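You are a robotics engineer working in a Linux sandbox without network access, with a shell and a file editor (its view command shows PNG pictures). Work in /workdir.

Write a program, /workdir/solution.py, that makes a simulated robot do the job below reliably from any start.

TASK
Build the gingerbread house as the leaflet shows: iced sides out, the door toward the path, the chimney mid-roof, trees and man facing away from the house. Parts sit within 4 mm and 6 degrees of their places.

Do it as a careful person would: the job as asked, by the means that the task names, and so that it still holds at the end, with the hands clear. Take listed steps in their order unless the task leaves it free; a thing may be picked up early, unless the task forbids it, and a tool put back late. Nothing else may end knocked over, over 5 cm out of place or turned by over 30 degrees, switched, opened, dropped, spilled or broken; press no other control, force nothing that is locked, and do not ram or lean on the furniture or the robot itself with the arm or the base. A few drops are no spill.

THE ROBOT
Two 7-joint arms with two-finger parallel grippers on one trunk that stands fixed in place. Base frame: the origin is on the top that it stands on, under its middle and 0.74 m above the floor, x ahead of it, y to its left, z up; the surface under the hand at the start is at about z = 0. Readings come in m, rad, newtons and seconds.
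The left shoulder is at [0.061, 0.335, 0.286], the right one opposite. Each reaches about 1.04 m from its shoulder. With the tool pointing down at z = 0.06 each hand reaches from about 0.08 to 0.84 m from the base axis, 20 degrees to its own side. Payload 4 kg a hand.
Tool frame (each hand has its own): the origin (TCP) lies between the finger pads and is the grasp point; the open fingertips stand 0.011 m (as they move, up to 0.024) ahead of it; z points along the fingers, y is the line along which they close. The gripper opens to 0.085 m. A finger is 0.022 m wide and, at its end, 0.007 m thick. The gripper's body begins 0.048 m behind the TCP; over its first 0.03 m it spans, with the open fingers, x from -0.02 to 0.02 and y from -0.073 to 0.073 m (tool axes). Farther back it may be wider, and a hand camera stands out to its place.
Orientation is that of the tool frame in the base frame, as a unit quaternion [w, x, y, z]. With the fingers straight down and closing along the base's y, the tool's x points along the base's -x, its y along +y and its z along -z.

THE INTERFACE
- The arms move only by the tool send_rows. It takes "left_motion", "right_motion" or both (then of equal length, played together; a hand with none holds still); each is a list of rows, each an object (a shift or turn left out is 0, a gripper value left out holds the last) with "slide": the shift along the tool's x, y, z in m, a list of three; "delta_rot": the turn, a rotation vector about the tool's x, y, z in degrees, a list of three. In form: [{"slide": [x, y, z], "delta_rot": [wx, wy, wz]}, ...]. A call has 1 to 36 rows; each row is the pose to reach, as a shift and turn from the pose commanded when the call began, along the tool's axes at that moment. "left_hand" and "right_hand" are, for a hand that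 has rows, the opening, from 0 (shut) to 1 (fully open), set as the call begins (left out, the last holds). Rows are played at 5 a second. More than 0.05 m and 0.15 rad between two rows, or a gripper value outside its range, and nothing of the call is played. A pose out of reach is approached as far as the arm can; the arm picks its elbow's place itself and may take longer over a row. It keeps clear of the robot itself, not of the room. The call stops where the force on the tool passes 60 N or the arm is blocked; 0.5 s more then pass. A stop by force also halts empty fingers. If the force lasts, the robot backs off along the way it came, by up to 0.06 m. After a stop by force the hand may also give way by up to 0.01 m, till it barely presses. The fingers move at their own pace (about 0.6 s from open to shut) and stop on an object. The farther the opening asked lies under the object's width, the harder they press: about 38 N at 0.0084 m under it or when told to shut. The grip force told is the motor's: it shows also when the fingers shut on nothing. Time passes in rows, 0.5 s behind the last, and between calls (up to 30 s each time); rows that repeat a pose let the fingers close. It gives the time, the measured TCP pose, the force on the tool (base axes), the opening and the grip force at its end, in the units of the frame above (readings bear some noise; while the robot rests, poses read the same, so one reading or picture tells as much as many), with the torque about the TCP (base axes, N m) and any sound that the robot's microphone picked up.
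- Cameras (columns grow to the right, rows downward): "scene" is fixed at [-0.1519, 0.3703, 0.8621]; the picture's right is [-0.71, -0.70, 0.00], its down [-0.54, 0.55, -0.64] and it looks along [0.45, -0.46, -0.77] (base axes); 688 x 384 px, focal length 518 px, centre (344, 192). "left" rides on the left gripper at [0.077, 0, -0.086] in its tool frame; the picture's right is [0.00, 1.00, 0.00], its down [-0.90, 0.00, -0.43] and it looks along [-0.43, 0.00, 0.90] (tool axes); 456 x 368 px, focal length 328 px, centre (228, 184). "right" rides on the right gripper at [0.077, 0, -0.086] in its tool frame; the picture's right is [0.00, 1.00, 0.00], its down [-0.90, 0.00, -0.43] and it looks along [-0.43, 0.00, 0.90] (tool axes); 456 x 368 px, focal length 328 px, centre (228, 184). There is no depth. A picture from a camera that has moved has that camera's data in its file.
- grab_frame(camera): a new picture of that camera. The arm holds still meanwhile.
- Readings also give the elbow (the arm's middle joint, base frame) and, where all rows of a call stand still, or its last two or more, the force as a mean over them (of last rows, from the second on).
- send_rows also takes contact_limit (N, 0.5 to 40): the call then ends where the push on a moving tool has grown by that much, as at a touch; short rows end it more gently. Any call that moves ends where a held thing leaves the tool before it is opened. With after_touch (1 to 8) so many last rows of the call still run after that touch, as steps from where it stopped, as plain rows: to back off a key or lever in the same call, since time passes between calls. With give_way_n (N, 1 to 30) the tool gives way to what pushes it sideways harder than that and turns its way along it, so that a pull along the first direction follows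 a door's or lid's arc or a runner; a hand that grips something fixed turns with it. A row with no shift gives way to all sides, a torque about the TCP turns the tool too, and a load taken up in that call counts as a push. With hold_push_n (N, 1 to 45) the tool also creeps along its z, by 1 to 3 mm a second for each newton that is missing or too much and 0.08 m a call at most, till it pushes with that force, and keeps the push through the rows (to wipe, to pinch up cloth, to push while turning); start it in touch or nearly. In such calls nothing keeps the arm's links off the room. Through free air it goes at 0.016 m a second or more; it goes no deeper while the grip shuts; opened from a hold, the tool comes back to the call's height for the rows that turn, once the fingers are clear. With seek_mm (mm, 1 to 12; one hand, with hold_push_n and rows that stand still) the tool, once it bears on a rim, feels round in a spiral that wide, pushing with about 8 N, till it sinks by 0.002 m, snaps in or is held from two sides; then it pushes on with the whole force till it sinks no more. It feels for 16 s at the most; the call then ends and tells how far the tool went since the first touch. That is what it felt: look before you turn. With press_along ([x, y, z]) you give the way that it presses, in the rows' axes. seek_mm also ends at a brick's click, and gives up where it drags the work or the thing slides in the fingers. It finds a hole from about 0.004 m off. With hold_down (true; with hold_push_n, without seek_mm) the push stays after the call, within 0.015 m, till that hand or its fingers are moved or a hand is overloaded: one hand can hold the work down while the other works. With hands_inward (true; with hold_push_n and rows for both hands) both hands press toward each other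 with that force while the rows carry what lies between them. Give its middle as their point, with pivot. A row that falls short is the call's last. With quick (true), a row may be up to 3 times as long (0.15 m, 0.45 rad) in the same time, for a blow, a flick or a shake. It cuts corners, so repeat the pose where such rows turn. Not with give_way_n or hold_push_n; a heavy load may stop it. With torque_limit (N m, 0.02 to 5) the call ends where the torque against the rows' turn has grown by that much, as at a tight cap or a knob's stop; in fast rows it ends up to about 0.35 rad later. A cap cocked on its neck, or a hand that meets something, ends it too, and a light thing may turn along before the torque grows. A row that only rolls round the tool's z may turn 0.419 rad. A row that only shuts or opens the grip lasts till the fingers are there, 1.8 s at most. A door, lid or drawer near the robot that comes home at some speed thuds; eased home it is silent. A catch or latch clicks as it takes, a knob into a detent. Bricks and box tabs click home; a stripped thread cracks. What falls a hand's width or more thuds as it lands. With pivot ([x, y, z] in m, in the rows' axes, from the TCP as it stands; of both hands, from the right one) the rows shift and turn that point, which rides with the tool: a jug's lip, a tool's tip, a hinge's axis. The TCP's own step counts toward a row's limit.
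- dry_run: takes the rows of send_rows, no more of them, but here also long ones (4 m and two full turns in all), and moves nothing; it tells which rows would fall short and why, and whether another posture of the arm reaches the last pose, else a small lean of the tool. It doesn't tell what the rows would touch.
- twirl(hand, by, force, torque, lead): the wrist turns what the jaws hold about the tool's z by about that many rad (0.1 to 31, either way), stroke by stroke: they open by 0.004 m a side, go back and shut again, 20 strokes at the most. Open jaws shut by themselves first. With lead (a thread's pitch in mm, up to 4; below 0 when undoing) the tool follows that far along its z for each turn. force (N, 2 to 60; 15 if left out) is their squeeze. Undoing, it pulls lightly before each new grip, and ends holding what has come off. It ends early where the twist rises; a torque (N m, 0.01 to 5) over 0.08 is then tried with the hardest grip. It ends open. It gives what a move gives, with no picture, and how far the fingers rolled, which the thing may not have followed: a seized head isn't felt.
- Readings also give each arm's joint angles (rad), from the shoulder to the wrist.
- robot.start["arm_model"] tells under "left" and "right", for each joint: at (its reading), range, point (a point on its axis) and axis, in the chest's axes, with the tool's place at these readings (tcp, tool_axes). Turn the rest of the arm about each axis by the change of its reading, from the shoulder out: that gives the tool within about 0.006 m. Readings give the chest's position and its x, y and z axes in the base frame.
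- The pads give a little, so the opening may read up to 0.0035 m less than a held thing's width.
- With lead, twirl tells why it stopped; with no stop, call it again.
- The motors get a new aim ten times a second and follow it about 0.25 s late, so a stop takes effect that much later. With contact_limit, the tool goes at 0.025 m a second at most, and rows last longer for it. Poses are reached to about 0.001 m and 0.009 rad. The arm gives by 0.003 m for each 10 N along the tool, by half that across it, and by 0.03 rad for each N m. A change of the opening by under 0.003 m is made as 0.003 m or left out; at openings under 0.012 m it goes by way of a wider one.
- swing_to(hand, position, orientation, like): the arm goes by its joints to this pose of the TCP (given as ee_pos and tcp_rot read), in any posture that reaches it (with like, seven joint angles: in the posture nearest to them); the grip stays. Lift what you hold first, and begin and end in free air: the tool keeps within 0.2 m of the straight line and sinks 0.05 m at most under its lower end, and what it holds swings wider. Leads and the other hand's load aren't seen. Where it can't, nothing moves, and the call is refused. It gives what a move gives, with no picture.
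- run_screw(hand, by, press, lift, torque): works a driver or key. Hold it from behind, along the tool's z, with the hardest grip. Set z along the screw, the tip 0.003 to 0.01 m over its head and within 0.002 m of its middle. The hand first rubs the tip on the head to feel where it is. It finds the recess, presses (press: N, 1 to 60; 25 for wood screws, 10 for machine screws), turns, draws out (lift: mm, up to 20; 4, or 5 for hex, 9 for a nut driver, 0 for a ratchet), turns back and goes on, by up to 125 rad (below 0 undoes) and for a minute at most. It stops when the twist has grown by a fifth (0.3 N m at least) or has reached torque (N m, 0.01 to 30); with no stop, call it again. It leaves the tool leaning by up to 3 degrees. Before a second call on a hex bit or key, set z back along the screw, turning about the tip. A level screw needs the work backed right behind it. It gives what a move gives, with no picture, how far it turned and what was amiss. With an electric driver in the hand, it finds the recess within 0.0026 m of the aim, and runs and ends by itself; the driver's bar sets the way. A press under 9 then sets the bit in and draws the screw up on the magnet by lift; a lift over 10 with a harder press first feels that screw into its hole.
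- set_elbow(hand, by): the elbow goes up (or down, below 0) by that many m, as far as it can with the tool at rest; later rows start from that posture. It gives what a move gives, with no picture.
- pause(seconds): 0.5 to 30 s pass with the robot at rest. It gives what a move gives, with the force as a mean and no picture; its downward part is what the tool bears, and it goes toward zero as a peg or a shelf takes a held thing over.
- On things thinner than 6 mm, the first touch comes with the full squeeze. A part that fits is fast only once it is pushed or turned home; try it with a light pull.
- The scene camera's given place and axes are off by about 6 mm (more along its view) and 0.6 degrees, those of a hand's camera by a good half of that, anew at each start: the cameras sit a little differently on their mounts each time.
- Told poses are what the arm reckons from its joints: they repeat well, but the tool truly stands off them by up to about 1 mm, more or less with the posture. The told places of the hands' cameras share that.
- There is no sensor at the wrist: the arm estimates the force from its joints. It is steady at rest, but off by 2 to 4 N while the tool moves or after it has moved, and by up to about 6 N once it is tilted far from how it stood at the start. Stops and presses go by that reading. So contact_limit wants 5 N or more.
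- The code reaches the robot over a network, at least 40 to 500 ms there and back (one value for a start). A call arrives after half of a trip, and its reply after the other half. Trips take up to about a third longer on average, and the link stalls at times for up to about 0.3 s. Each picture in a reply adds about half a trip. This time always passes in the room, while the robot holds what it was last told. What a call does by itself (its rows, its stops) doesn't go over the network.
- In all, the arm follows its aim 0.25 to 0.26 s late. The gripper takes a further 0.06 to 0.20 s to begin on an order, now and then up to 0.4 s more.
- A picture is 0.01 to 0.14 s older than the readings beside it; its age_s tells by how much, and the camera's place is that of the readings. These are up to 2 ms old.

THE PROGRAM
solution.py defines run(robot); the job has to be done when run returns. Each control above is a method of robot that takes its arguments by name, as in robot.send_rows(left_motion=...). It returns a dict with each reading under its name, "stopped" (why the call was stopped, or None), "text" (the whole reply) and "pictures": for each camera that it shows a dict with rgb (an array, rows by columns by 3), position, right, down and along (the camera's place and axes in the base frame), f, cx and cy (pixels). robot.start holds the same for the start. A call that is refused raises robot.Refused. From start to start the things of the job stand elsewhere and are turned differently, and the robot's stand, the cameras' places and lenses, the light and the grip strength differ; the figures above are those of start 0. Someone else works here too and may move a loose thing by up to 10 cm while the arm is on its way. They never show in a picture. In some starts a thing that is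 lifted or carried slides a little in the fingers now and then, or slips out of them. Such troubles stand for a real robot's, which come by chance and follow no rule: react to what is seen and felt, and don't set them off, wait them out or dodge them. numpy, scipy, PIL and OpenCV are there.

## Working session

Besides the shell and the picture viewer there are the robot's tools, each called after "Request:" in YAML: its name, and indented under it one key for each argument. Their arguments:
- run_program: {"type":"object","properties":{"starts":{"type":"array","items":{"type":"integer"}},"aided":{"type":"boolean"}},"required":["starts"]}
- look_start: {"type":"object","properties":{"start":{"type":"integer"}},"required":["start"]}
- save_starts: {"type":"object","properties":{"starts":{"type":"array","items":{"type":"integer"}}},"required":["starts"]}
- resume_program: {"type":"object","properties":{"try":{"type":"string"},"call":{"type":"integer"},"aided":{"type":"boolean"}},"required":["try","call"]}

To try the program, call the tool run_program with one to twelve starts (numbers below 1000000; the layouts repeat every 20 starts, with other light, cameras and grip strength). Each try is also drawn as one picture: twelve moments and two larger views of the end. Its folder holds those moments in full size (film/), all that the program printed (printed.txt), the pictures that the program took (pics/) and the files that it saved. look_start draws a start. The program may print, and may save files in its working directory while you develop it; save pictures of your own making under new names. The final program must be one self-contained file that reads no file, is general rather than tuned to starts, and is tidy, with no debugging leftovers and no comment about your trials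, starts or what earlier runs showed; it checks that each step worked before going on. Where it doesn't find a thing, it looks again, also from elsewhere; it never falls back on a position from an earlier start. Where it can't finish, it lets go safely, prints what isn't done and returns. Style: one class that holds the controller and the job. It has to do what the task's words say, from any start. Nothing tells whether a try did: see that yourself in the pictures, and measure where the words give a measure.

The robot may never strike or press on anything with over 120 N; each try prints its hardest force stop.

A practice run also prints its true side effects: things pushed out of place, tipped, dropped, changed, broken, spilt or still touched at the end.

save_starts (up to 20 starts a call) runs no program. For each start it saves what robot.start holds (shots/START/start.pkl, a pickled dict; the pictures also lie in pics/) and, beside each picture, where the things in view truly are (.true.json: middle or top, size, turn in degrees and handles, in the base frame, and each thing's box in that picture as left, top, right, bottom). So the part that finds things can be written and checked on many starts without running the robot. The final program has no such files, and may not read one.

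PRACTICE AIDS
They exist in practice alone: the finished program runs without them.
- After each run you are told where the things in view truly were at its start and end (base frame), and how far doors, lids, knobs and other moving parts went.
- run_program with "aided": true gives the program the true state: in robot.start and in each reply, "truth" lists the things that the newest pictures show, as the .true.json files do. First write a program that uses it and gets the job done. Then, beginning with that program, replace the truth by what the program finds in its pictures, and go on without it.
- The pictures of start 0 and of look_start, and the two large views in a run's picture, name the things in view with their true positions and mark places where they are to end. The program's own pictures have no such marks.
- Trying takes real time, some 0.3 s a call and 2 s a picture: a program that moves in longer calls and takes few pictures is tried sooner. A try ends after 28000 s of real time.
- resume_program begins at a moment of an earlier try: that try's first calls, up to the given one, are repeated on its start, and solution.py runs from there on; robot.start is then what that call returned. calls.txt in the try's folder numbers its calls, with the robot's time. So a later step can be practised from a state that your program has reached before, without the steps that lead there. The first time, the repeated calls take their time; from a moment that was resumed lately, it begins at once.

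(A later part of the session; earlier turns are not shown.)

View /workdir/view/a.png

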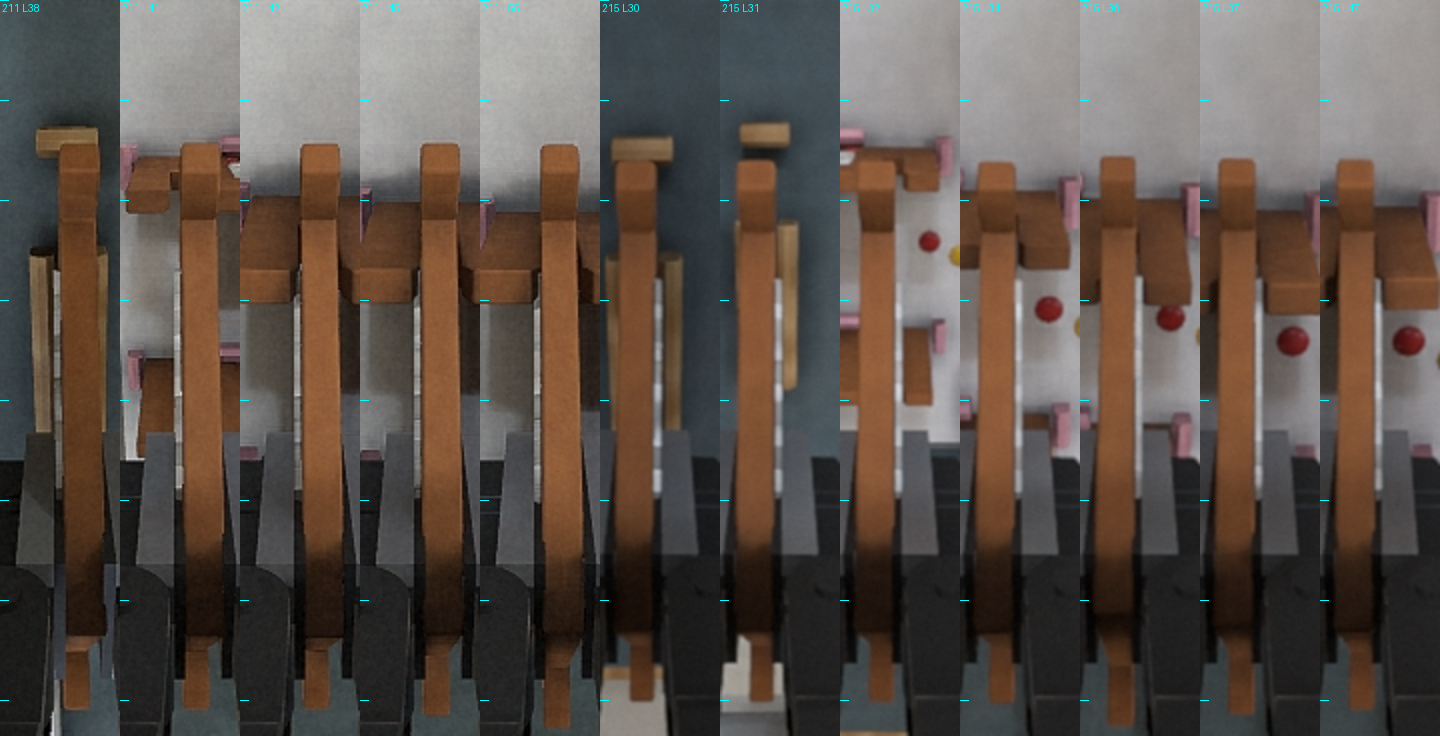

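```bash
cd /workdir && wc -l src/*.py && cat src/a_geometry.py src/b_shapes.py
```

```text
   89 src/a_geometry.py
  200 src/b_shapes.py
   90 src/c_render.py
  368 src/d_vision.py
  131 src/e_arms.py
  818 src/f_job.py
 1696 total
"""Builds the gingerbread house of the leaflet with two arms and their hand cameras.

The parts are found by fitting their shapes to pictures, taken with a light grip, measured
again in the hand and set into their slots under a force limit. Lengths are in mm, angles in
degrees, and a pose is a 4 x 4 matrix. A part's frame has its origin in the middle of its
lower edge, x along that edge, z up and the iced side toward -y. The cake board's frame lies
in the middle of its top, with the path toward -y.
"""
from contextlib import suppress
from functools import lru_cache, partial
from itertools import permutations, product, takewhile
from types import SimpleNamespace

import cv2
import numpy as np
from numpy.linalg import inv, norm
from scipy.ndimage import gaussian_filter, maximum_filter, uniform_filter
from scipy.spatial import KDTree
from scipy.spatial.transform import Rotation

# ---------------------------------------------------------------- poses


def frame(rotation=None, origin=(0, 0, 0)):
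    pose = np.eye(4)
    if rotation is not None:
        pose[:3, :3] = rotation
    pose[:3, 3] = origin
    return pose


def shift(x=0.0, y=0.0, z=0.0):
    return frame(None, (x, y, z))


def turn(x=0.0, y=0.0, z=0.0):
    """The pose turned by the rotation vector (x, y, z)."""
    return frame(Rotation.from_rotvec((x, y, z), degrees=True).as_matrix())


def nudge(step):
    """The pose of six numbers: a shift and a rotation vector."""
    return shift(*step[:3]) @ turn(*step[3:])


def offset(pose, other):
    """The six numbers that lead from pose to other, in the axes of pose."""
    change = inv(pose) @ other
    return np.r_[change[:3, 3], Rotation.from_matrix(change[:3, :3]).as_rotvec(degrees=True)]


def moved(pose, points):
    return np.asarray(points, float) @ pose[:3, :3].T + pose[:3, 3]


def between(pose, other, length, angle=6.0):
    """Poses along the straight way to other, at most length and angle apart."""
    step = offset(pose, other)
    count = int(max(norm(step[:3]) / length, norm(step[3:]) / angle)) + 1
    return [pose @ nudge(step * (i + 1) / count) for i in range(count)]


def paced(path, length, angle):
    """Poses along the path after its first, at most length and angle apart."""
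    steps = np.array([offset(pose, other) for pose, other in zip(path, path[1:])])
    sizes = np.maximum(norm(steps[:, :3], axis=1) / length, norm(steps[:, 3:], axis=1) / angle) + 1e-6
    marks = np.r_[0, sizes.cumsum()]
    places = np.interp(np.linspace(0, marks[-1], int(marks[-1]) + 2)[1:-1], marks, np.arange(len(path)))
    return [path[int(place)] @ nudge(steps[int(place)] * (place % 1)) for place in places] + [path[-1]]


def heading(pose):
    return np.degrees(np.arctan2(pose[1, 0], pose[0, 0]))


def levelled(pose, height):
    return shift(*pose[:2, 3], height) @ turn(z=heading(pose))


def unit(vector):
    return vector / norm(vector)


def altered(record, **changes):
    return SimpleNamespace(**{**vars(record), **changes})


DOWN = turn(y=180)

# ---------------------------------------------------------------- shapes

BROWN, WHITE, RED, GREEN, YELLOW, PINK, TAN, SLATE, BLACK, UNKNOWN = range(10)


def loft(rings, colour):
    """The faces of a solid whose cross-sections are rings, each anticlockwise seen from the first."""
    rings = np.array(rings, float)
    sides = [np.array([a[i], b[i], b[i + 1], a[i + 1]])
             for a, b in zip(rings, rings[1:]) for i in range(-1, len(a) - 1)]
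    return [(corners, colour) for corners in [rings[0], rings[-1][::-1]] + sides]


def at_depth(outline, y):
    return np.insert(np.array(outline, float), 1, y, axis=1)


def prism(outline, colour=BROWN, front=-3.0, back=3.0):
    return loft([at_depth(outline, front), at_depth(outline, back)], colour)


def mirrored(half):
    return list(half) + [(-x, z) for x, z in half[::-1] if x]


def rectangle(x0, x1, z0, z1):
    return [(x0, z0), (x1, z0), (x1, z1), (x0, z1)]


def arc(x, z, radius, start=0.0, end=330.0, count=12):
    angles = np.radians(np.linspace(start, end, count))
    return list(np.c_[x + radius * np.cos(angles), z + radius * np.sin(angles)])


def block(x0, x1, y0, y1, z0, z1, colour):
    return prism(rectangle(x0, x1, z0, z1), colour, y0, y1)


def icing(outline, colour, y=-3.5):
    return [(at_depth(outline, y), colour)]


def piping(line, width=1.9):
    """A white line of icing through these points."""
    line = np.array(line, float)
    side = np.gradient(line, axis=0) @ [[0, -1], [1, 0]]
    side *= width / 2 / norm(side, axis=1, keepdims=True)
    return icing(np.r_[line + side, (line - side)[::-1]], WHITE)


def candy(x, z, radius, colour, y=-3.0):
    return loft([at_depth(arc(x, z, radius * r), y - radius * h) for r, h in ((.5, .6), (.9, .3), (1, 0))], colour)


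def placed(pose, faces):
    return [(moved(pose, corners), colour) for corners, colour in faces]


def window(x, z, half):
    panes = [icing(rectangle(x + a, x + a + half - 2, z + b, z + b + half - 2), YELLOW, -4.0)[0]
             for a, b in product((1 - half, 1), repeat=2)]
    return icing(rectangle(x - half - 1, x + half + 1, z - half - 1, z + half + 1), WHITE) + panes


def wall_faces():
    faces = prism(mirrored([(54.8, 0), (54.8, 62.4), (45.6, 62.4), (43.6, 58.4), (43.6, 31.3),
                            (36.4, 31.3), (36.4, 58.4), (34.4, 62.4)]))
    for x in range(-24, 25, 12):
        faces += candy(x, 17.3, 2.3, GREEN if x % 24 else RED)
    return faces + window(-16, 35.3, 9.8) + window(16, 35.3, 9.8)


def gable_faces(door):
    faces = prism(mirrored([(32.3, 0), (34.3, 4), (34.3, 32.5), (41.6, 32.5), (41.6, 4), (43.6, 0), (49.7, 0),
                            (49.7, 52), (59.9, 63.9), (56.6, 67.5), (53, 65.3), (47.8, 59.5), (0, 99.6)]))
    faces += piping([(39, 59), (0, 89)], 3) + piping([(0, 89), (-39, 59)], 3)
    if not door:
        return faces + window(0, 45.3, 13.6)
    return (faces + icing([(-13.7, 10), (13.7, 10)] + arc(0, 36, 13.7, 0, 180, 7), WHITE)
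            + icing([(-11.7, 10), (11.7, 10)] + arc(0, 36, 11.7, 0, 180, 7), RED, -4.0)
            + icing(arc(0, 68.5, 8.3), GREEN) + icing(arc(0, 68.5, 5.4), BROWN, -4.0))


def roof_faces():
    faces = prism(mirrored([(33.5, 0.3), (35, 4), (35, 10.7), (44.7, 10.7), (44.7, 4), (46.2, 0.3),
                            (57.5, 0.3), (57.5, 71.7)]))
    faces += loft([at_depth(arc(0, 34, r), y) for r, y in ((7.1, -16.6), (9.4, -12.5), (9.8, -3))], RED)
    for side in (-1, 1):
        faces += candy(32 * side, 60, 3.3, GREEN) + candy(48 * side, 60, 3.3, YELLOW)
    along = np.linspace(0, 1, 7)
    for z, x in product((23, 37, 51), range(-54, 54, 18)):
        faces += piping(np.c_[x + 18 * along, z - 8.3 * np.sin(np.pi * along)])
    return faces


def chimney_faces():
    faces = prism(mirrored([(0, 12.3), (14.7, 0), (14.7, 39.5)]), BROWN, -11.9, 11.9)
    stripes = [icing(rectangle(-13, 13, z - 1.3, z + 1.3), WHITE, -12.4)[0] for z in (21.3, 31.3)]
    return faces + stripes + placed(turn(z=180), stripes) + block(-15.3, 15.3, -12.5, 12.5, 39.5, 42.3, WHITE)


def tree_faces():
    return (prism(mirrored([(14, 0), (14, 12), (19.7, 12), (10.4, 30), (15.6, 30), (6, 46), (10.5, 46), (0, 65.3)]))
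            + icing(mirrored([(17.5, 13.5), (8.6, 31.2), (13.4, 31.8), (4.6, 47), (8.8, 47.5), (0, 62.5)]), GREEN))


def man_faces():
    faces = prism(mirrored([(14, 0), (14, 12), (13, 16), (7.9, 28.4), (7.9, 34), (16.5, 33.3), (19.4, 36.6), (17.5, 41),
                            (5.2, 44.6), *arc(0, 51.7, 8.3, -30, 60, 4), (0, 60)]))
    for z in (26.8, 32.8, 38.8):
        faces += candy(0, z, 1.9, RED)
    for line in ([(0, 12.6), (0, 21)], [(14.4, 34.7), (14.4, 40.6)], [(-14.4, 34.7), (-14.4, 40.6)],
                 [(-4, 50), (0, 48), (4, 50)]):
        faces += piping(line)
    return faces


def slot_faces(pose, length, stop, colour):
    """Two rails of that length for a plate to stand between, with a stop at either end."""
    def rail(near, half):
        return prism([(near, 0), (near + 5.8, 0), (near + 5.8, 6), (near + 2.9, 8.6), (near, 6)], colour, -half, half)

    half = placed(turn(z=90), rail(3.75, length / 2)) + rail(stop, 7)
    return placed(pose, half + placed(turn(z=180), half))


SLOTS = {"wall": [shift(38, 30) @ turn(z=90), shift(-38, 30) @ turn(z=-90)],
         "tree": [shift(-72, -52), shift(72, -52)], "man": [shift(30, -82)]}
PATH = {RED: [(3, -24), (-3, -63)], YELLOW: [(-3, -37)], GREEN: [(3, -50)]}


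def cake_faces():
    edge = ((97.5, 0), (99.5, 2), (99.5, 8), (97.5, 10))
    faces = placed(turn(x=-90), loft([at_depth(rectangle(-h, h, -h, h), y) for h, y in edge], WHITE))
    for kind, slots in SLOTS.items():
        for slot in slots:
            faces += slot_faces(slot, *((56, 55.8) if kind == "wall" else (28, 14.9)), PINK)
    for colour, spots in PATH.items():
        for x, y in spots:
            faces += placed(turn(x=-90), candy(x, y, 4.8, colour, 0))
    return faces


RACKS = [(-95, 190, 56, 55.8), (-35, 190, 56, 55.8), (30, 195, 56, 50.8), (100, 195, 56, 50.8),
         (-80, -145, 28, 14.9), (-80, -212, 28, 14.9), (-80, -280, 28, 14.9)]


def board_faces():
    faces = block(-149, 149, -329, 329, -12, 0, TAN)
    faces += placed(turn(x=-90), icing(rectangle(-142, 142, -322, 322), SLATE, -0.2))
    for x, y, length, stop in RACKS:
        faces += slot_faces(shift(x, y) @ turn(z=90), length, stop, TAN)
    return faces


def table_faces():
    """The bare top around the parts board, in that board's frame."""
    return placed(turn(x=-90), icing(rectangle(-400, 158, -400, 400), WHITE, 12))


def make_shape(faces):
    """Faces with their normals, and points along their edges with the two normals that meet there."""
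    normals = np.array([np.cross(corners, np.roll(corners, -1, axis=0)).sum(axis=0) for corners, _ in faces])
    normals /= norm(normals, axis=1, keepdims=True)
    edges = {}
    for (corners, _), normal in zip(faces, normals):
        for ends in zip(corners, np.roll(corners, -1, axis=0)):
            edges.setdefault(frozenset(tuple(end.round(2)) for end in ends), list(ends)).append(normal)
    marks = []
    for a, b, *meeting in edges.values():
        count = int(np.ceil(norm(b - a) / 3))
        marks += [(a + (b - a) * (i + 0.5) / count, (b - a) / norm(b - a), meeting[0], meeting[-1],
                   np.full(3, norm(b - a) / count)) for i in range(count)]
    marks = np.array(marks)
    corners = np.concatenate([corners for corners, _ in faces])
    return SimpleNamespace(faces=faces, normals=normals, colours=np.array([colour for _, colour in faces]),
                           corners=corners, first=np.cumsum([0] + [len(c) for c, _ in faces]),
                           middle=(corners.min(axis=0) + corners.max(axis=0)) / 2, edge_points=marks[:, 0],
                           edge_ways=marks[:, 1], edge_normals=marks[:, 2:4], edge_lengths=marks[:, 4, 0])


def hand_solids(opening):
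    """The hand in the tool frame as convex solids, each a list of faces."""
    a, tip = opening / 2, fingertip(opening)
    y, z = (np.interp(opening, (6, 20, 45, 85), each) for each in ((55, 58, 61, 62), (-64, -67.5, -75, -87)))
    finger = [(11, rectangle(a, a + 7.5, tip - 38, tip)),
              (7.5, [(a + 7, tip - 40), (a + 15, tip - 40), (a + 13.5, tip - 9), (a + 7, tip - 5)]),
              (19, [(7, -80), (21, -80), (a + 15, tip - 46), (a + 13, tip - 38), (a + 1, tip - 38)]),
              (14, [(a + 7, tip - 52), (a + 31, tip - 58), (a + 32.5, tip - 48), (a + 28, tip - 43.5), (a + 7, tip - 37)]),
              (14, [(28, -92), (y + 3, z - 8), (y + 8, z + 1), (a + 32.5, tip - 48), (a + 20, tip - 52)])]
    body = [(-20, 20, -42, 42, -100, -50), (-38, 38, -38, 38, -140, -100), (-56, -30, -16, 16, -124, -84),
            (30, 100, -13, 13, -125, -84), (-46, 75, -46, 46, -170, -138), (-46, 46, -46, 46, -330, -170)]
    return ([placed(turn(z=side), prism(outline, BLACK, -half, half)) for half, outline in finger for side in (90, -90)]
            + [block(*box, BLACK) for box in body])


def fingertip(opening):
    """How far the fingertips stand ahead of the grasp point."""
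    return np.sqrt(57.2 ** 2 - (opening / 2 - 4.9) ** 2) - 32.7
```

```bash
cd /workdir && cat src/c_render.py src/d_vision.py
```

```text
# ---------------------------------------------------------------- drawing what a camera should see


def project(view, points):
    """Pixels of points that are given in the camera's axes."""
    return points[..., :2] / np.maximum(points[..., 2:], 1.0) * view.focal + view.centre


def blank(size):
    """A drawing holds, for each pixel, the inverse depth and a value: mostly the colour."""
    return SimpleNamespace(near=np.zeros(size, np.float32), value=np.full(size, UNKNOWN, np.int16))


def copied(drawing):
    return SimpleNamespace(near=drawing.near.copy(), value=drawing.value.copy())


def cut_at_lens(corners):
    kept = []
    for a, b in zip(corners, np.roll(corners, -1, axis=0)):
        if a[2] >= 10:
            kept.append(a)
        if (a[2] >= 10) != (b[2] >= 10):
            kept.append(a + (b - a) * (10 - a[2]) / (b[2] - a[2]))
    return np.array(kept)


def draw(drawing, view, shape, pose, values=None):
    """Adds the shape at that pose to the drawing, behind what is nearer."""
    seen = inv(view.pose) @ pose
    points, normals = moved(seen, shape.corners), shape.normals @ seen[:3, :3].T
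    first = shape.first[:-1]
    reach = (normals * points[first]).sum(axis=1)
    height, width = drawing.near.shape
    for i in np.flatnonzero((reach < -0.01) & (np.maximum.reduceat(points[:, 2], first) > 10)):
        corners = points[first[i]:shape.first[i + 1]]
        if corners[:, 2].min() < 10:
            corners = cut_at_lens(corners)
        pixels = project(view, corners)
        x0, y0 = np.maximum(pixels.min(axis=0), 0).astype(int)
        x1, y1 = np.minimum(pixels.max(axis=0) + 2, (width, height)).astype(int)
        if x0 >= x1 or y0 >= y1:
            continue
        inside = np.zeros((y1 - y0, x1 - x0), np.uint8)
        cv2.fillPoly(inside, [np.round((pixels - (x0, y0)) * 16).astype(np.int32)], 1, shift=4)
        a, b, c = normals[i] / reach[i] / (view.focal, view.focal, 1)
        near = a * (np.arange(x0, x1) - view.centre[0]) + b * (np.arange(y0, y1) - view.centre[1])[:, None] + c
        near = near.clip(1 / corners[:, 2].max(), 1 / corners[:, 2].min())
        front = (inside > 0) & (near > drawing.near[y0:y1, x0:x1])
        drawing.near[y0:y1, x0:x1][front] = near[front]
        drawing.value[y0:y1, x0:x1][front] = (shape.colours if values is None else values)[i]
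    return drawing


def with_skin(shape, spacing):
    """The shape with points spread over its surface, each with its normal, colour and area."""
    far, half = 1e4, int(np.abs(shape.corners - shape.middle).max() / spacing) + 2
    points, owners = [], []
    for side in (turn(), turn(x=180), turn(x=90), turn(x=-90), turn(y=90), turn(y=-90)):
        view = SimpleNamespace(pose=shift(*shape.middle) @ side @ shift(z=-far), focal=far / spacing,
                               centre=np.array([half, half]))
        drawing = draw(blank((2 * half, 2 * half)), view, shape, np.eye(4), np.arange(len(shape.faces)))
        rows, columns = np.nonzero(drawing.near)
        rays = np.c_[(np.c_[columns, rows] - half) / view.focal, np.ones(len(rows))]
        points.append(moved(view.pose, rays / drawing.near[rows, columns, None]))
        owners.append(drawing.value[rows, columns])
    owners = np.concatenate(owners)
    shape.skin = np.concatenate(points).clip(shape.corners.min(axis=0), shape.corners.max(axis=0))
    shape.skin_normals, shape.skin_colours = shape.normals[owners], shape.colours[owners]
    shape.skin_areas = spacing ** 2 / np.abs(shape.skin_normals).sum(axis=1)
    shape.cloud = np.r_[shape.edge_points, shape.skin[::5]]
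    return shape


@lru_cache
def shape_of(kind):
    faces = {"wall": wall_faces, "door gable": lambda: gable_faces(True), "window gable": lambda: gable_faces(False),
             "roof": roof_faces, "chimney": chimney_faces, "tree": tree_faces, "man": man_faces,
             "cake": cake_faces, "board": board_faces, "table": table_faces}[kind]()
    return with_skin(make_shape(faces), {"cake": 2.5, "board": 3.5, "table": 20}.get(kind, 1.5))


@lru_cache
def hand_shape(opening):
    solids = hand_solids(opening)
    shape = make_shape([face for solid in solids for face in solid])
    shape.solids = np.cumsum([0] + [len(solid) for solid in solids[:-1]])
    shape.cloud = np.r_[np.unique(shape.corners, axis=0), shape.edge_points[::3]]
    return shape

# ---------------------------------------------------------------- fitting shapes to pictures

# For each colour: log(red / green) and log(green / blue) against white, and their spread.
TINTS = np.array([(.44, .44, .12), (0, 0, .08), (.95, .07, .22), (-.5, .5, .25), (.2, .9, .2),
                  (.3, -.05, .11), (.19, .3, .08), (-.14, -.05, .06)], np.float32)


def white_of(rgb):
    pixels = rgb.reshape(-1, 3)
    darkest = pixels.min(axis=1)
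    return np.median(pixels[darkest >= np.percentile(darkest, 90)], axis=0)


def colour_shares(balanced):
    """How much each pixel looks like each colour: one plane for each."""
    red, green, blue = np.log(cv2.GaussianBlur(balanced, (0, 0), 0.7) + 0.04).transpose(2, 0, 1)
    u, v, spread = TINTS.T[..., None, None]
    shares = (1 + ((red - green - u) ** 2 + (green - blue - v) ** 2) / spread ** 2) ** -3
    shares /= shares.sum(axis=0)
    dark = ((-1.0 - red) / 0.3).clip(0, 1) * shares[WHITE]
    shares[WHITE] -= dark
    return np.concatenate([shares, [dark, 0 * dark]])


def lookup(plane, pixels, *first):
    """What the plane holds at these pixels, or at its border for those outside."""
    columns = np.rint(pixels[..., 0]).astype(int).clip(0, plane.shape[-1] - 1)
    rows = np.rint(pixels[..., 1]).astype(int).clip(0, plane.shape[-2] - 1)
    return plane[(*first, rows, columns)]


def in_picture(view, pixels, margin=0):
    return (np.abs(pixels - view.centre) < view.centre - margin).all(axis=-1)


def match_edges(view, backdrop, shape, pose, reach):
    """Looks up to reach pixels to both sides of the shape's visible edges for the picture's edges."""
    drawing = draw(copied(backdrop), view, shape, pose)
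    seen = inv(view.pose) @ pose
    points = moved(seen, shape.edge_points)
    pixels = project(view, points)
    facing = np.einsum("nkj,nj->nk", shape.edge_normals @ seen[:3, :3].T, points) < 0
    bend = (shape.edge_normals[:, 0] * shape.edge_normals[:, 1]).sum(axis=1)
    crease = facing.all(axis=1) & (bend < 0.7)
    outline = (facing[:, 0] != facing[:, 1]) | (facing.all(axis=1) & (bend > 0.9999))
    way = project(view, points + shape.edge_ways @ seen[:3, :3].T) - pixels
    across = way[:, ::-1] * (1, -1) / (norm(way, axis=1, keepdims=True) + 1e-9)
    gap = across * np.where(crease, 2.5, 1.5)[:, None]
    before, after = lookup(drawing.value, pixels - gap), lookup(drawing.value, pixels + gap)
    farthest = lookup(cv2.erode(drawing.near, np.ones((3, 3))), pixels)
    hand = lookup(cv2.dilate(np.uint8(drawing.value == BLACK), np.ones((5, 5))), pixels)
    use = ((outline | (crease & (before == after))) & (farthest * (points[:, 2] - 1.5) < 1) & (hand == 0)
           & (points[:, 2] > 20) & in_picture(view, pixels, 4))
    if not use.any():
        return None
    pixels, across, before, after = pixels[use], across[use], before[use, None], after[use, None]
    steps = np.arange(-reach - 2, reach + 3)
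    line = (pixels[:, None] + across[:, None] * steps[:, None]).astype(np.float32)
    rgb = cv2.remap(view.rgb, line, None, cv2.INTER_LINEAR, borderMode=cv2.BORDER_REPLICATE)
    contrast = norm(rgb[:, 2:] - rgb[:, :-2], axis=2)
    own = lookup(view.shares, line, before)
    lead = own - lookup(view.shares, line, after)
    change = ((lead[:, :-4] + lead[:, 1:-3] - lead[:, 3:-1] - lead[:, 4:]) / 2).clip(0, 1)
    shading = 0.3 * np.minimum(own[:, :-4], own[:, 4:]) * (np.abs(steps[2:-2]) < 4)
    best = (np.maximum(change, shading) * contrast[:, 1:-1] / (1 + (steps[2:-2] / reach) ** 2)).argmax(axis=1)
    rows = np.arange(len(best))
    low, peak, high = (contrast[rows, best + i] for i in range(3))
    fraction = ((high - low) / (2 * np.maximum(2 * peak - low - high, 1e-4))).clip(-1, 1)
    return SimpleNamespace(points=shape.edge_points[use], across=across, alike=(before == after)[:, 0],
                           found=pixels + across * (best - reach + fraction)[:, None],
                           good=np.where(change[rows, best] > 0.4, 1, 0.4 * (shading[rows, best] > 0.12)) * (peak > 0.04),
                           weight=np.minimum(norm(way[use], axis=1) * shape.edge_lengths[use], 4) / 4)


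def edge_misses(view, match, pose):
    """By how many pixels the edges miss, and how that changes with the pose, the camera's pose and the thickness."""
    seen = inv(view.pose) @ pose
    points = moved(seen, match.points)
    misses = ((match.found - project(view, points)) * match.across).sum(axis=1)
    slope = np.c_[match.across, -(match.across * points[:, :2]).sum(axis=1) / points[:, 2]] * view.focal / points[:, 2:]
    own = slope @ seen[:3, :3]
    return misses, np.c_[own, np.radians(np.cross(match.points, own)), -slope, -np.radians(np.cross(points, slope)),
                         own[:, 1] * match.points[:, 1]]


def fit(views, backdrops, shape, pose, spread, reaches=(8, 5, 3, 2), mount=(0,) * 6, mount_spread=(1e-4,) * 6,
        squeeze=(0.0, 1e-4)):
    """Moves the shape till its edges lie on the pictures' edges.

    spread is how far the six numbers of the pose may be off. mount is a guess at the six numbers by which the
    camera is off on its mount. squeeze is the shape's change of size along its y, and its spread. In the result,
    support is the share of the outline that the pictures bear out, and length how much of it they show.
    """
    start, squash, cameras = pose, squeeze[0], [view.pose for view in views]
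    views = [altered(view, pose=view.pose @ nudge(mount)) for view in views]
    stiffness = np.r_[spread, mount_spread, squeeze[1]] ** -2.0
    support = length = 0.0
    for reach in reaches:
        pairs = [(view, match_edges(view, backdrop, shape, pose * (1, 1 + squash, 1, 1), reach))
                 for view, backdrop in zip(views, backdrops)]
        pairs = [pair for pair in pairs if pair[1]]
        if not pairs:
            break
        good, alike, weight = (np.concatenate([vars(match)[name] for _, match in pairs])
                               for name in ("good", "alike", "weight"))
        for tolerance in (reach, reach / 2, reach / 3):
            misses, slopes = map(np.concatenate, zip(*(edge_misses(view, match, pose * (1, 1 + squash, 1, 1))
                                                       for view, match in pairs)))
            trusted = slopes.T * good * weight / (1 + (misses / tolerance) ** 2) ** 2 / max(tolerance, 1.5) ** 2
            step = np.linalg.solve(trusted @ slopes + np.diag(stiffness),
                                   trusted @ misses - stiffness * np.r_[offset(start, pose), mount, squash - squeeze[0]])
            pose, mount, squash = pose @ nudge(step[:6]), mount + step[6:12], squash + step[12]
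            for view, camera in zip(views, cameras):
                view.pose = camera @ nudge(mount)
        length = weight[~alike].sum()
        borne = good * weight * (np.abs(misses) < 1.5)
        support = borne[~alike].sum() / (length + 1)
        support += 0.5 * (borne[alike].sum() - 0.2 * weight[alike].sum()) / (weight.sum() + 1)
    return SimpleNamespace(pose=pose, mount=nudge(mount), squash=squash, support=support, length=length)


# ---------------------------------------------------------------- finding things anywhere

# What a spot of a thing's colour (row) scores on a pixel of each colour (column).
SCORES = np.array([[1, -1, -.3, -.3, -.3, -1, -.2, -1, -.1], [-.3, .5, -.3, -.3, 0, -.5, .3, -1, 0],
                   [-1.5, -1, 3, -1, -1, 0, -1, -1, 0], [-1, -1, -1, 1.5, -.5, -1, -.3, -.7, 0],
                   [-1.5, -.5, -1, -1, 3, -1, 1, -1, 0], [-1, -1, 0, -1, -1, 5, -1, -1, 0],
                   [0, -1, -1, -1, 0, -1, 1, -1, 0], [0, -1, 0, 0, 0, -1, -.5, 1, 0]], np.float32)
LYING = [turn(x=90), turn(x=-90)]
RESTING = {"roof": [turn(x=-90), turn(x=-90), turn(x=68), turn(x=110)], "cake": [turn()], "board": [turn()],
           "chimney": [turn(), turn(), turn(x=180), turn(y=90), turn(y=-90)] + LYING}
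BOARDS = ("cake", "board")


def score_planes(view, backdrop=None):
    """For each colour of a thing, what it scores where.

    A part's colours give nothing where the backdrop explains them, and little beyond the table, where there is wood.
    """
    planes = np.tensordot(SCORES, view.shares[:UNKNOWN], 1)
    if backdrop:
        baked = [BROWN, RED, GREEN, YELLOW]
        explained = cv2.dilate(np.uint8(np.isin(backdrop.value, baked)), np.ones((3, 3)))
        planes[baked] = np.minimum(planes[baked], np.where(explained, 0, np.where(backdrop.value == UNKNOWN, 0.3, 3)))
    return planes


def agreement(views, backdrops, planes, shape, poses, count=2000):
    """For each pose: how many mm^2 of the shape the pictures' colours speak for, and how many they show."""
    spots, areas = [], []
    for colour in np.unique(shape.skin_colours):
        those = np.flatnonzero(shape.skin_colours == colour)
        wanted = min(int(count * (0.1 + len(those) / len(shape.skin))), len(those))
        some = those[np.int_((np.arange(wanted) + np.arange(wanted) * 0.618 % 1) * len(those) / wanted)]
        spots.append(some)
        areas.append(shape.skin_areas[some] * len(those) / len(some))
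    spots, areas = np.concatenate(spots), np.concatenate(areas)
    skin, normals, colours = shape.skin[spots], shape.skin_normals[spots], shape.skin_colours[spots]
    gain, shown = np.zeros(len(poses)), np.zeros(len(poses))
    for view, backdrop, plane in zip(views, backdrops, planes):
        seen = inv(view.pose) @ poses
        points = skin @ seen[:, :3, :3].transpose(0, 2, 1) + seen[:, None, :3, 3]
        eye = -np.einsum("nij,ni->nj", seen[:, :3, :3], seen[:, :3, 3])
        facing = ((eye @ normals.T - (skin * normals).sum(axis=1)) / norm(eye - shape.middle, axis=1)[:, None]).clip(0)
        pixels = project(view, points)
        clear = in_picture(view, pixels) & (lookup(backdrop.near, pixels) * (points[..., 2] - 3) < 1)
        weight = areas * facing * clear * (points[..., 2] > 20)
        gain += (weight * lookup(plane, pixels, colours)).sum(axis=1)
        shown += weight.sum(axis=1)
    return gain, shown


def likely_spots(views, backdrops, planes, grid, colour):
    """The points of the grid that have that colour, unexplained, in the pictures that show them."""
    votes = np.zeros(len(grid))
    for view, backdrop, plane in zip(views, backdrops, planes):
        points = moved(inv(view.pose), grid)
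        pixels = project(view, points)
        shown = in_picture(view, pixels) & (lookup(backdrop.near, pixels) * points[:, 2] < 1) & (points[:, 2] > 20)
        fresh = lookup(cv2.blur(np.float32(plane[colour] > 0.4), (7, 7)), pixels) > 0.25
        empty = lookup(cv2.dilate(plane[colour], np.ones((7, 7))), pixels) < -0.5
        votes += shown * (fresh - 2.0 * empty)
    return grid[votes >= min(2, len(views))]


def seek(views, backdrops, planes, kind, colour, spots, ground, rng):
    """Rough poses of that kind of thing with that colour at the spots, the best first.

    Many random poses are rated and the best of them bettered step by step. ground gives the height under points.
    """
    if not len(spots):
        return []
    shape, count, level = shape_of(kind), 4000, kind in BOARDS
    feet = shape.corners[np.unique((shape.corners @ rng.normal(size=(3, 200))).argmax(axis=0))]

    def rated(rotations, middles, resting, samples):
        poses = np.tile(np.eye(4), (len(middles), 1, 1))
        poses[:, :3, :3], poses[:, :3, 3] = rotations, middles - rotations @ shape.middle
        under = feet @ rotations.transpose(0, 2, 1) + poses[:, None, :3, 3]
        sunk = (ground(under) - under[..., 2]).max(axis=1)
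        poses[:, 2, 3] += np.where(resting, sunk, np.maximum(sunk - 2, 0))
        return poses, agreement(views, backdrops, planes, shape, poses, samples)[0]

    usual = np.array(RESTING.get(kind, [turn(), turn()] + LYING))[:, :3, :3]
    rotations = (Rotation.from_rotvec(np.outer(rng.uniform(0, 2 * np.pi, count), (0, 0, 1))).as_matrix()
                 @ usual[rng.integers(len(usual), size=count)])
    resting = level | (rng.random(count) < 0.7)
    rotations = np.where(resting[:, None, None], rotations, Rotation.from_quat(rng.normal(size=(count, 4))).as_matrix())
    arms = shape.middle - rng.choice(shape.skin[shape.skin_colours == colour], count)
    poses, gains = rated(rotations, rng.choice(spots, count) + np.einsum("nij,nj->ni", rotations, arms), resting, 130)
    swing = 70 / max(norm(feet - shape.middle, axis=1).max(), 45)
    for size, kept, samples in np.geomspace((14, 150, 130), (1.2, 12, 450), 14):
        kept, brood = int(kept), 800 // int(kept)
        parents = np.repeat(poses[np.argsort(-gains)[:kept]], brood, axis=0)
        steps = rng.normal(size=(len(parents), 6)) * size * rng.uniform(0.3, 1, (len(parents), 1))
        steps[level | (rng.random(len(steps)) < 0.5), 2:5] = steps[::brood] = 0
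        turned = Rotation.from_rotvec(swing * steps[:, 3:], degrees=True).as_matrix() @ parents[:, :3, :3]
        middles = parents[:, :3, :3] @ shape.middle + parents[:, :3, 3] + steps[:, :3]
        children, marks = rated(turned, middles, level, samples)
        best = marks.reshape(kept, brood).argmax(axis=1) + np.arange(kept) * brood
        poses, gains = children[best], marks[best]
    distinct = []
    for pose in poses[np.argsort(-gains)]:
        if all(norm(offset(pose, other)) > 12 for other in distinct):
            distinct.append(pose)
    return distinct[:4]


def look_alikes(kind, pose):
    """The pose and those in which the thing fills much the same room."""
    middle = shape_of(kind).middle * (0, 0, 1)
    turns = [turn(), turn(z=180)]
    if kind in ("wall", "roof", "man"):
        turns += [turn(x=180), turn(y=180)]
    if kind == "chimney":
        turns = [flip @ spin for flip in (turn(), turn(x=180)) for spin in (turn(), turn(z=90))]
    if kind == "cake":
        turns += [turn(z=90), turn(z=-90)]
    return [pose @ shift(*middle) @ change @ shift(*-middle) for change in turns]


def rated_fit(views, backdrops, planes, kind, guess, spread, reaches=(8, 5, 3, 2)):
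    """A fit, with the share of its colours that the pictures bear out and its merit among rival fits."""
    found = fit(views, backdrops, shape_of(kind), guess, spread, reaches)
    gain, shown = (x[0] for x in agreement(views, backdrops, planes, shape_of(kind), found.pose[None]))
    found.kind, found.share, found.merit = kind, gain / (shown + 1), gain * (0.3 + found.support) if gain > 0 else gain
    found.sure = found.support > 0.55 and found.share > (0.1 if found.support > 0.8 else 0.2) and found.length > 12
    return found


def best_fit(views, backdrops, planes, kind, guesses):
    """Fits the thing from each guess and then as its look-alikes, and keeps what the pictures bear out best."""
    spread = (10, 10, 1, 0.1, 0.1, 5) if kind in BOARDS else (6, 6, 6, 8, 8, 8)
    for reaches in ((12, 8, 5, 3), (5, 3, 2)):
        best = max((rated_fit(views, backdrops, planes, kind, guess, spread, reaches) for guess in guesses),
                   key=lambda found: found.merit)
        guesses = look_alikes(kind, best.pose)
    return best


# ---------------------------------------------------------------- measuring a part in the hand

PADS = shift(z=12)


def slipped(slips):
    """For rows of x, z and tilt: how a plate has moved between the pads, in the tool frame."""
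    poses = np.tile(np.eye(4), (len(slips), 1, 1))
    poses[:, :3, :3] = Rotation.from_rotvec(slips[:, 2:] * (0, 1, 0), degrees=True).as_matrix()
    poses[:, [0, 2], 3] = slips[:, :2]
    return PADS @ poses @ inv(PADS)


def read_rim(view, backdrop):
    """A plate in the fingers is seen edge on. For each row of the picture along that line: how much it
    looks like gingerbread, how much like a corner, and how wide the rim is where that shows clearly."""
    ends = project(view, moved(inv(view.pose) @ view.tool, [(0, 0, -10), (40, 0, 60)]))
    rows = np.arange(len(view.rgb))
    line = np.c_[np.polyval(np.polyfit(ends[:, 1], ends[:, 0], 1), rows), rows]
    brown = np.where(view.rgb[..., 0] < 0.17, 0, score_planes(view, backdrop)[BROWN])
    band = cv2.remap(view.rgb, np.float32(line[:, None] + np.arange(-80, 81)[:, None] * (0.25, 0)), None, cv2.INTER_CUBIC)
    warming = gaussian_filter(band @ (1, 1, -2), (1.5, 3), order=(0, 1))
    left, right = warming[:, :70], -warming[:, 90:]
    grey = np.sqrt(band[:, 60:101].mean(axis=(1, 2)).clip(0) + 0.02)
    sharp = np.abs(gaussian_filter(grey, 1, order=1)) - np.abs(gaussian_filter(grey, 4, order=1))
    peaks = np.flatnonzero((sharp[1:-1] > sharp[2:]) & (sharp[1:-1] >= sharp[:-2])) + 1
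    low, peak, high = sharp[peaks - 1], sharp[peaks], sharp[peaks + 1]
    places = peaks + (high - low) / (2 * (2 * peak - low - high))
    strengths = 3.5 * np.tanh((peak / (1.5 * np.median(np.abs(sharp)) + 1e-6) - 1.5) / 3.5)
    return SimpleNamespace(brown=lookup(cv2.blur(brown, (5, 1)), line),
                           corner=(strengths - (rows[:-1, None] + 0.5 - places) ** 2 / 4).max(axis=1, initial=-0.7),
                           width=(right.argmax(axis=1) + 90 - left.argmax(axis=1)) / 4,
                           clear=np.minimum(left.max(axis=1), right.max(axis=1)) > 0.004)


def draw_rim(view, kind, holds):
    """For each pose of a plate in the tool frame and each row: its rim's pixels per mm, and where it has a corner."""
    outline = shape_of(kind).faces[0][0] * (1, 0, 1)
    sides = np.roll(outline, -1, axis=0) - outline
    sides /= norm(sides, axis=1, keepdims=True)
    seen = inv(view.pose) @ view.tool @ holds
    points = outline @ seen[:, :3, :3].transpose(0, 2, 1) + seen[:, None, :3, 3]
    ends, scales = np.float32(project(view, points)[..., 1:]), np.float32(view.focal / points[..., 2:])
    rows = np.arange(len(view.rgb), dtype=np.float32)
    scale, side = np.zeros((len(holds), len(rows)), np.float32), np.full((len(holds), len(rows)), -1)
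    for i in range(len(outline)):
        share = (rows - ends[:, i - 1]) / (ends[:, i] - ends[:, i - 1] + 1e-6)
        this = (scales[:, i - 1] + share * (scales[:, i] - scales[:, i - 1])) * (np.abs(share - 0.5) <= 0.5)
        side[this > scale] = i - 1
        scale = np.maximum(scale, this)
    corner = ((sides @ sides.T)[side[:, 1:], side[:, :-1]] < 0.92) | (np.abs(np.diff(scale)) > 0.03 * scale[:, 1:])
    corner[:, 1:] &= ~corner[:, :-1]
    return scale, corner


def rim_scores(view, rim, kind, holds, thickness):
    scale, corner = draw_rim(view, kind, holds)
    as_wide = np.exp(-0.5 * (rim.width - thickness * scale) ** 2) - 0.2
    return corner @ rim.corner + ((scale > 0) * (0.15 * rim.brown + 0.12 * as_wide * rim.clear)).sum(axis=1)


def note_rim(view, backdrop, kind, hold):
    """How a plate that has just been gripped appears: slips are later measured against this."""
    rim, scale = read_rim(view, backdrop), draw_rim(view, kind, hold[None])[0][0]
    seen = rim.clear & (scale > 0)
    thickness = np.median(np.r_[rim.width[seen] / scale[seen], 5.8]).clip(5.2, 6.5)
    slips = np.mgrid[-3:3:19j, -2:2:9j, -2:2:9j].reshape(3, -1).T
    holds = slipped(slips) @ hold
    scores = rim_scores(view, rim, kind, holds, thickness) - ((slips / (1.5, 1.5, 1)) ** 2).sum(axis=1) / 2
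    return SimpleNamespace(hold=holds[scores.argmax()], thickness=thickness, slip=np.zeros(3))


def find_slip(view, backdrop, kind, noted, pressed):
    """How far the plate has slipped since it was noted.

    Most likely it sits as it did. Else it has slid, rather downward than sideways; it tilts only when pressed on something.
    """
    slips = noted.slip * (0, 0, 1) + np.mgrid[-14:14:57j, -8:29:38j, -1:1:3j].reshape(3, -1).T
    if pressed:
        slips = np.r_[slips, noted.slip + np.mgrid[-2:2:9j, -12:1:14j, -9:9:19j].reshape(3, -1).T]
    rests = np.array([noted.slip, (0, 0, 0)])
    x, z, tilt = np.moveaxis(slips - rests[:, None], 2, 0)
    down_x, _, down_z = -view.tool[2, :3]
    slid = 4 + np.hypot(x, z) / 15 + np.minimum(3 * (x * down_z - z * down_x) ** 2 + 9 * (x * down_x + z * down_z < 0), 4.5)
    pushed = np.where(pressed & (z <= 0), 3 + np.abs(x) + np.abs(z) / 5 + np.abs(tilt) / 3, np.inf)
    costs = np.r_[3 * x ** 2 + 2 * z ** 2 + 5 * tilt ** 2, slid + 5 * tilt ** 2, pushed[:1]]
    scores = rim_scores(view, read_rim(view, backdrop), kind, slipped(slips) @ noted.hold, noted.thickness)
    case, best = np.unravel_index((scores - costs).argmax(), costs.shape)
    return rests[case] if case < 2 else slips[best]


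def likely_holds(view, backdrop, kind, grasp):
    """The likeliest poses in the tool frame of a part that may have slid or turned far between the pads."""
    slips = (product((-6, 0, 6), (0, 6), range(-24, 25, 8), range(-48, 49, 6)) if grasp.hold == "knob" else
             product(range(-12, 13, 4), range(-4, 17, 4), range(-40, 41, 5) if grasp.hold == "edge" else [0], [0]))
    holds = np.array([shift(x, 0, z) @ PADS @ turn(y=tilt) @ turn(z=roll) @ inv(grasp.pose @ PADS) for x, z, tilt, roll in slips])
    gains = agreement([view], [backdrop], [score_planes(view, backdrop)], shape_of(kind), view.tool @ holds, 600)[0]
    return holds[np.argsort(-gains)[:7]]


def fit_held(view, backdrop, kind, holds, spread, squeeze):
    """The best fit from these poses in the tool frame. spread counts at the pads, which squash the part."""
    fits = []
    for hold in holds:
        at_pads = make_shape(placed(inv(PADS) @ hold, shape_of(kind).faces))
        fits.append(fit([view], [backdrop], at_pads, view.tool @ PADS, spread, squeeze=squeeze))
        fits[-1].pose = fits[-1].pose @ inv(PADS) @ hold
    return max(fits, key=lambda found: found.support)
```

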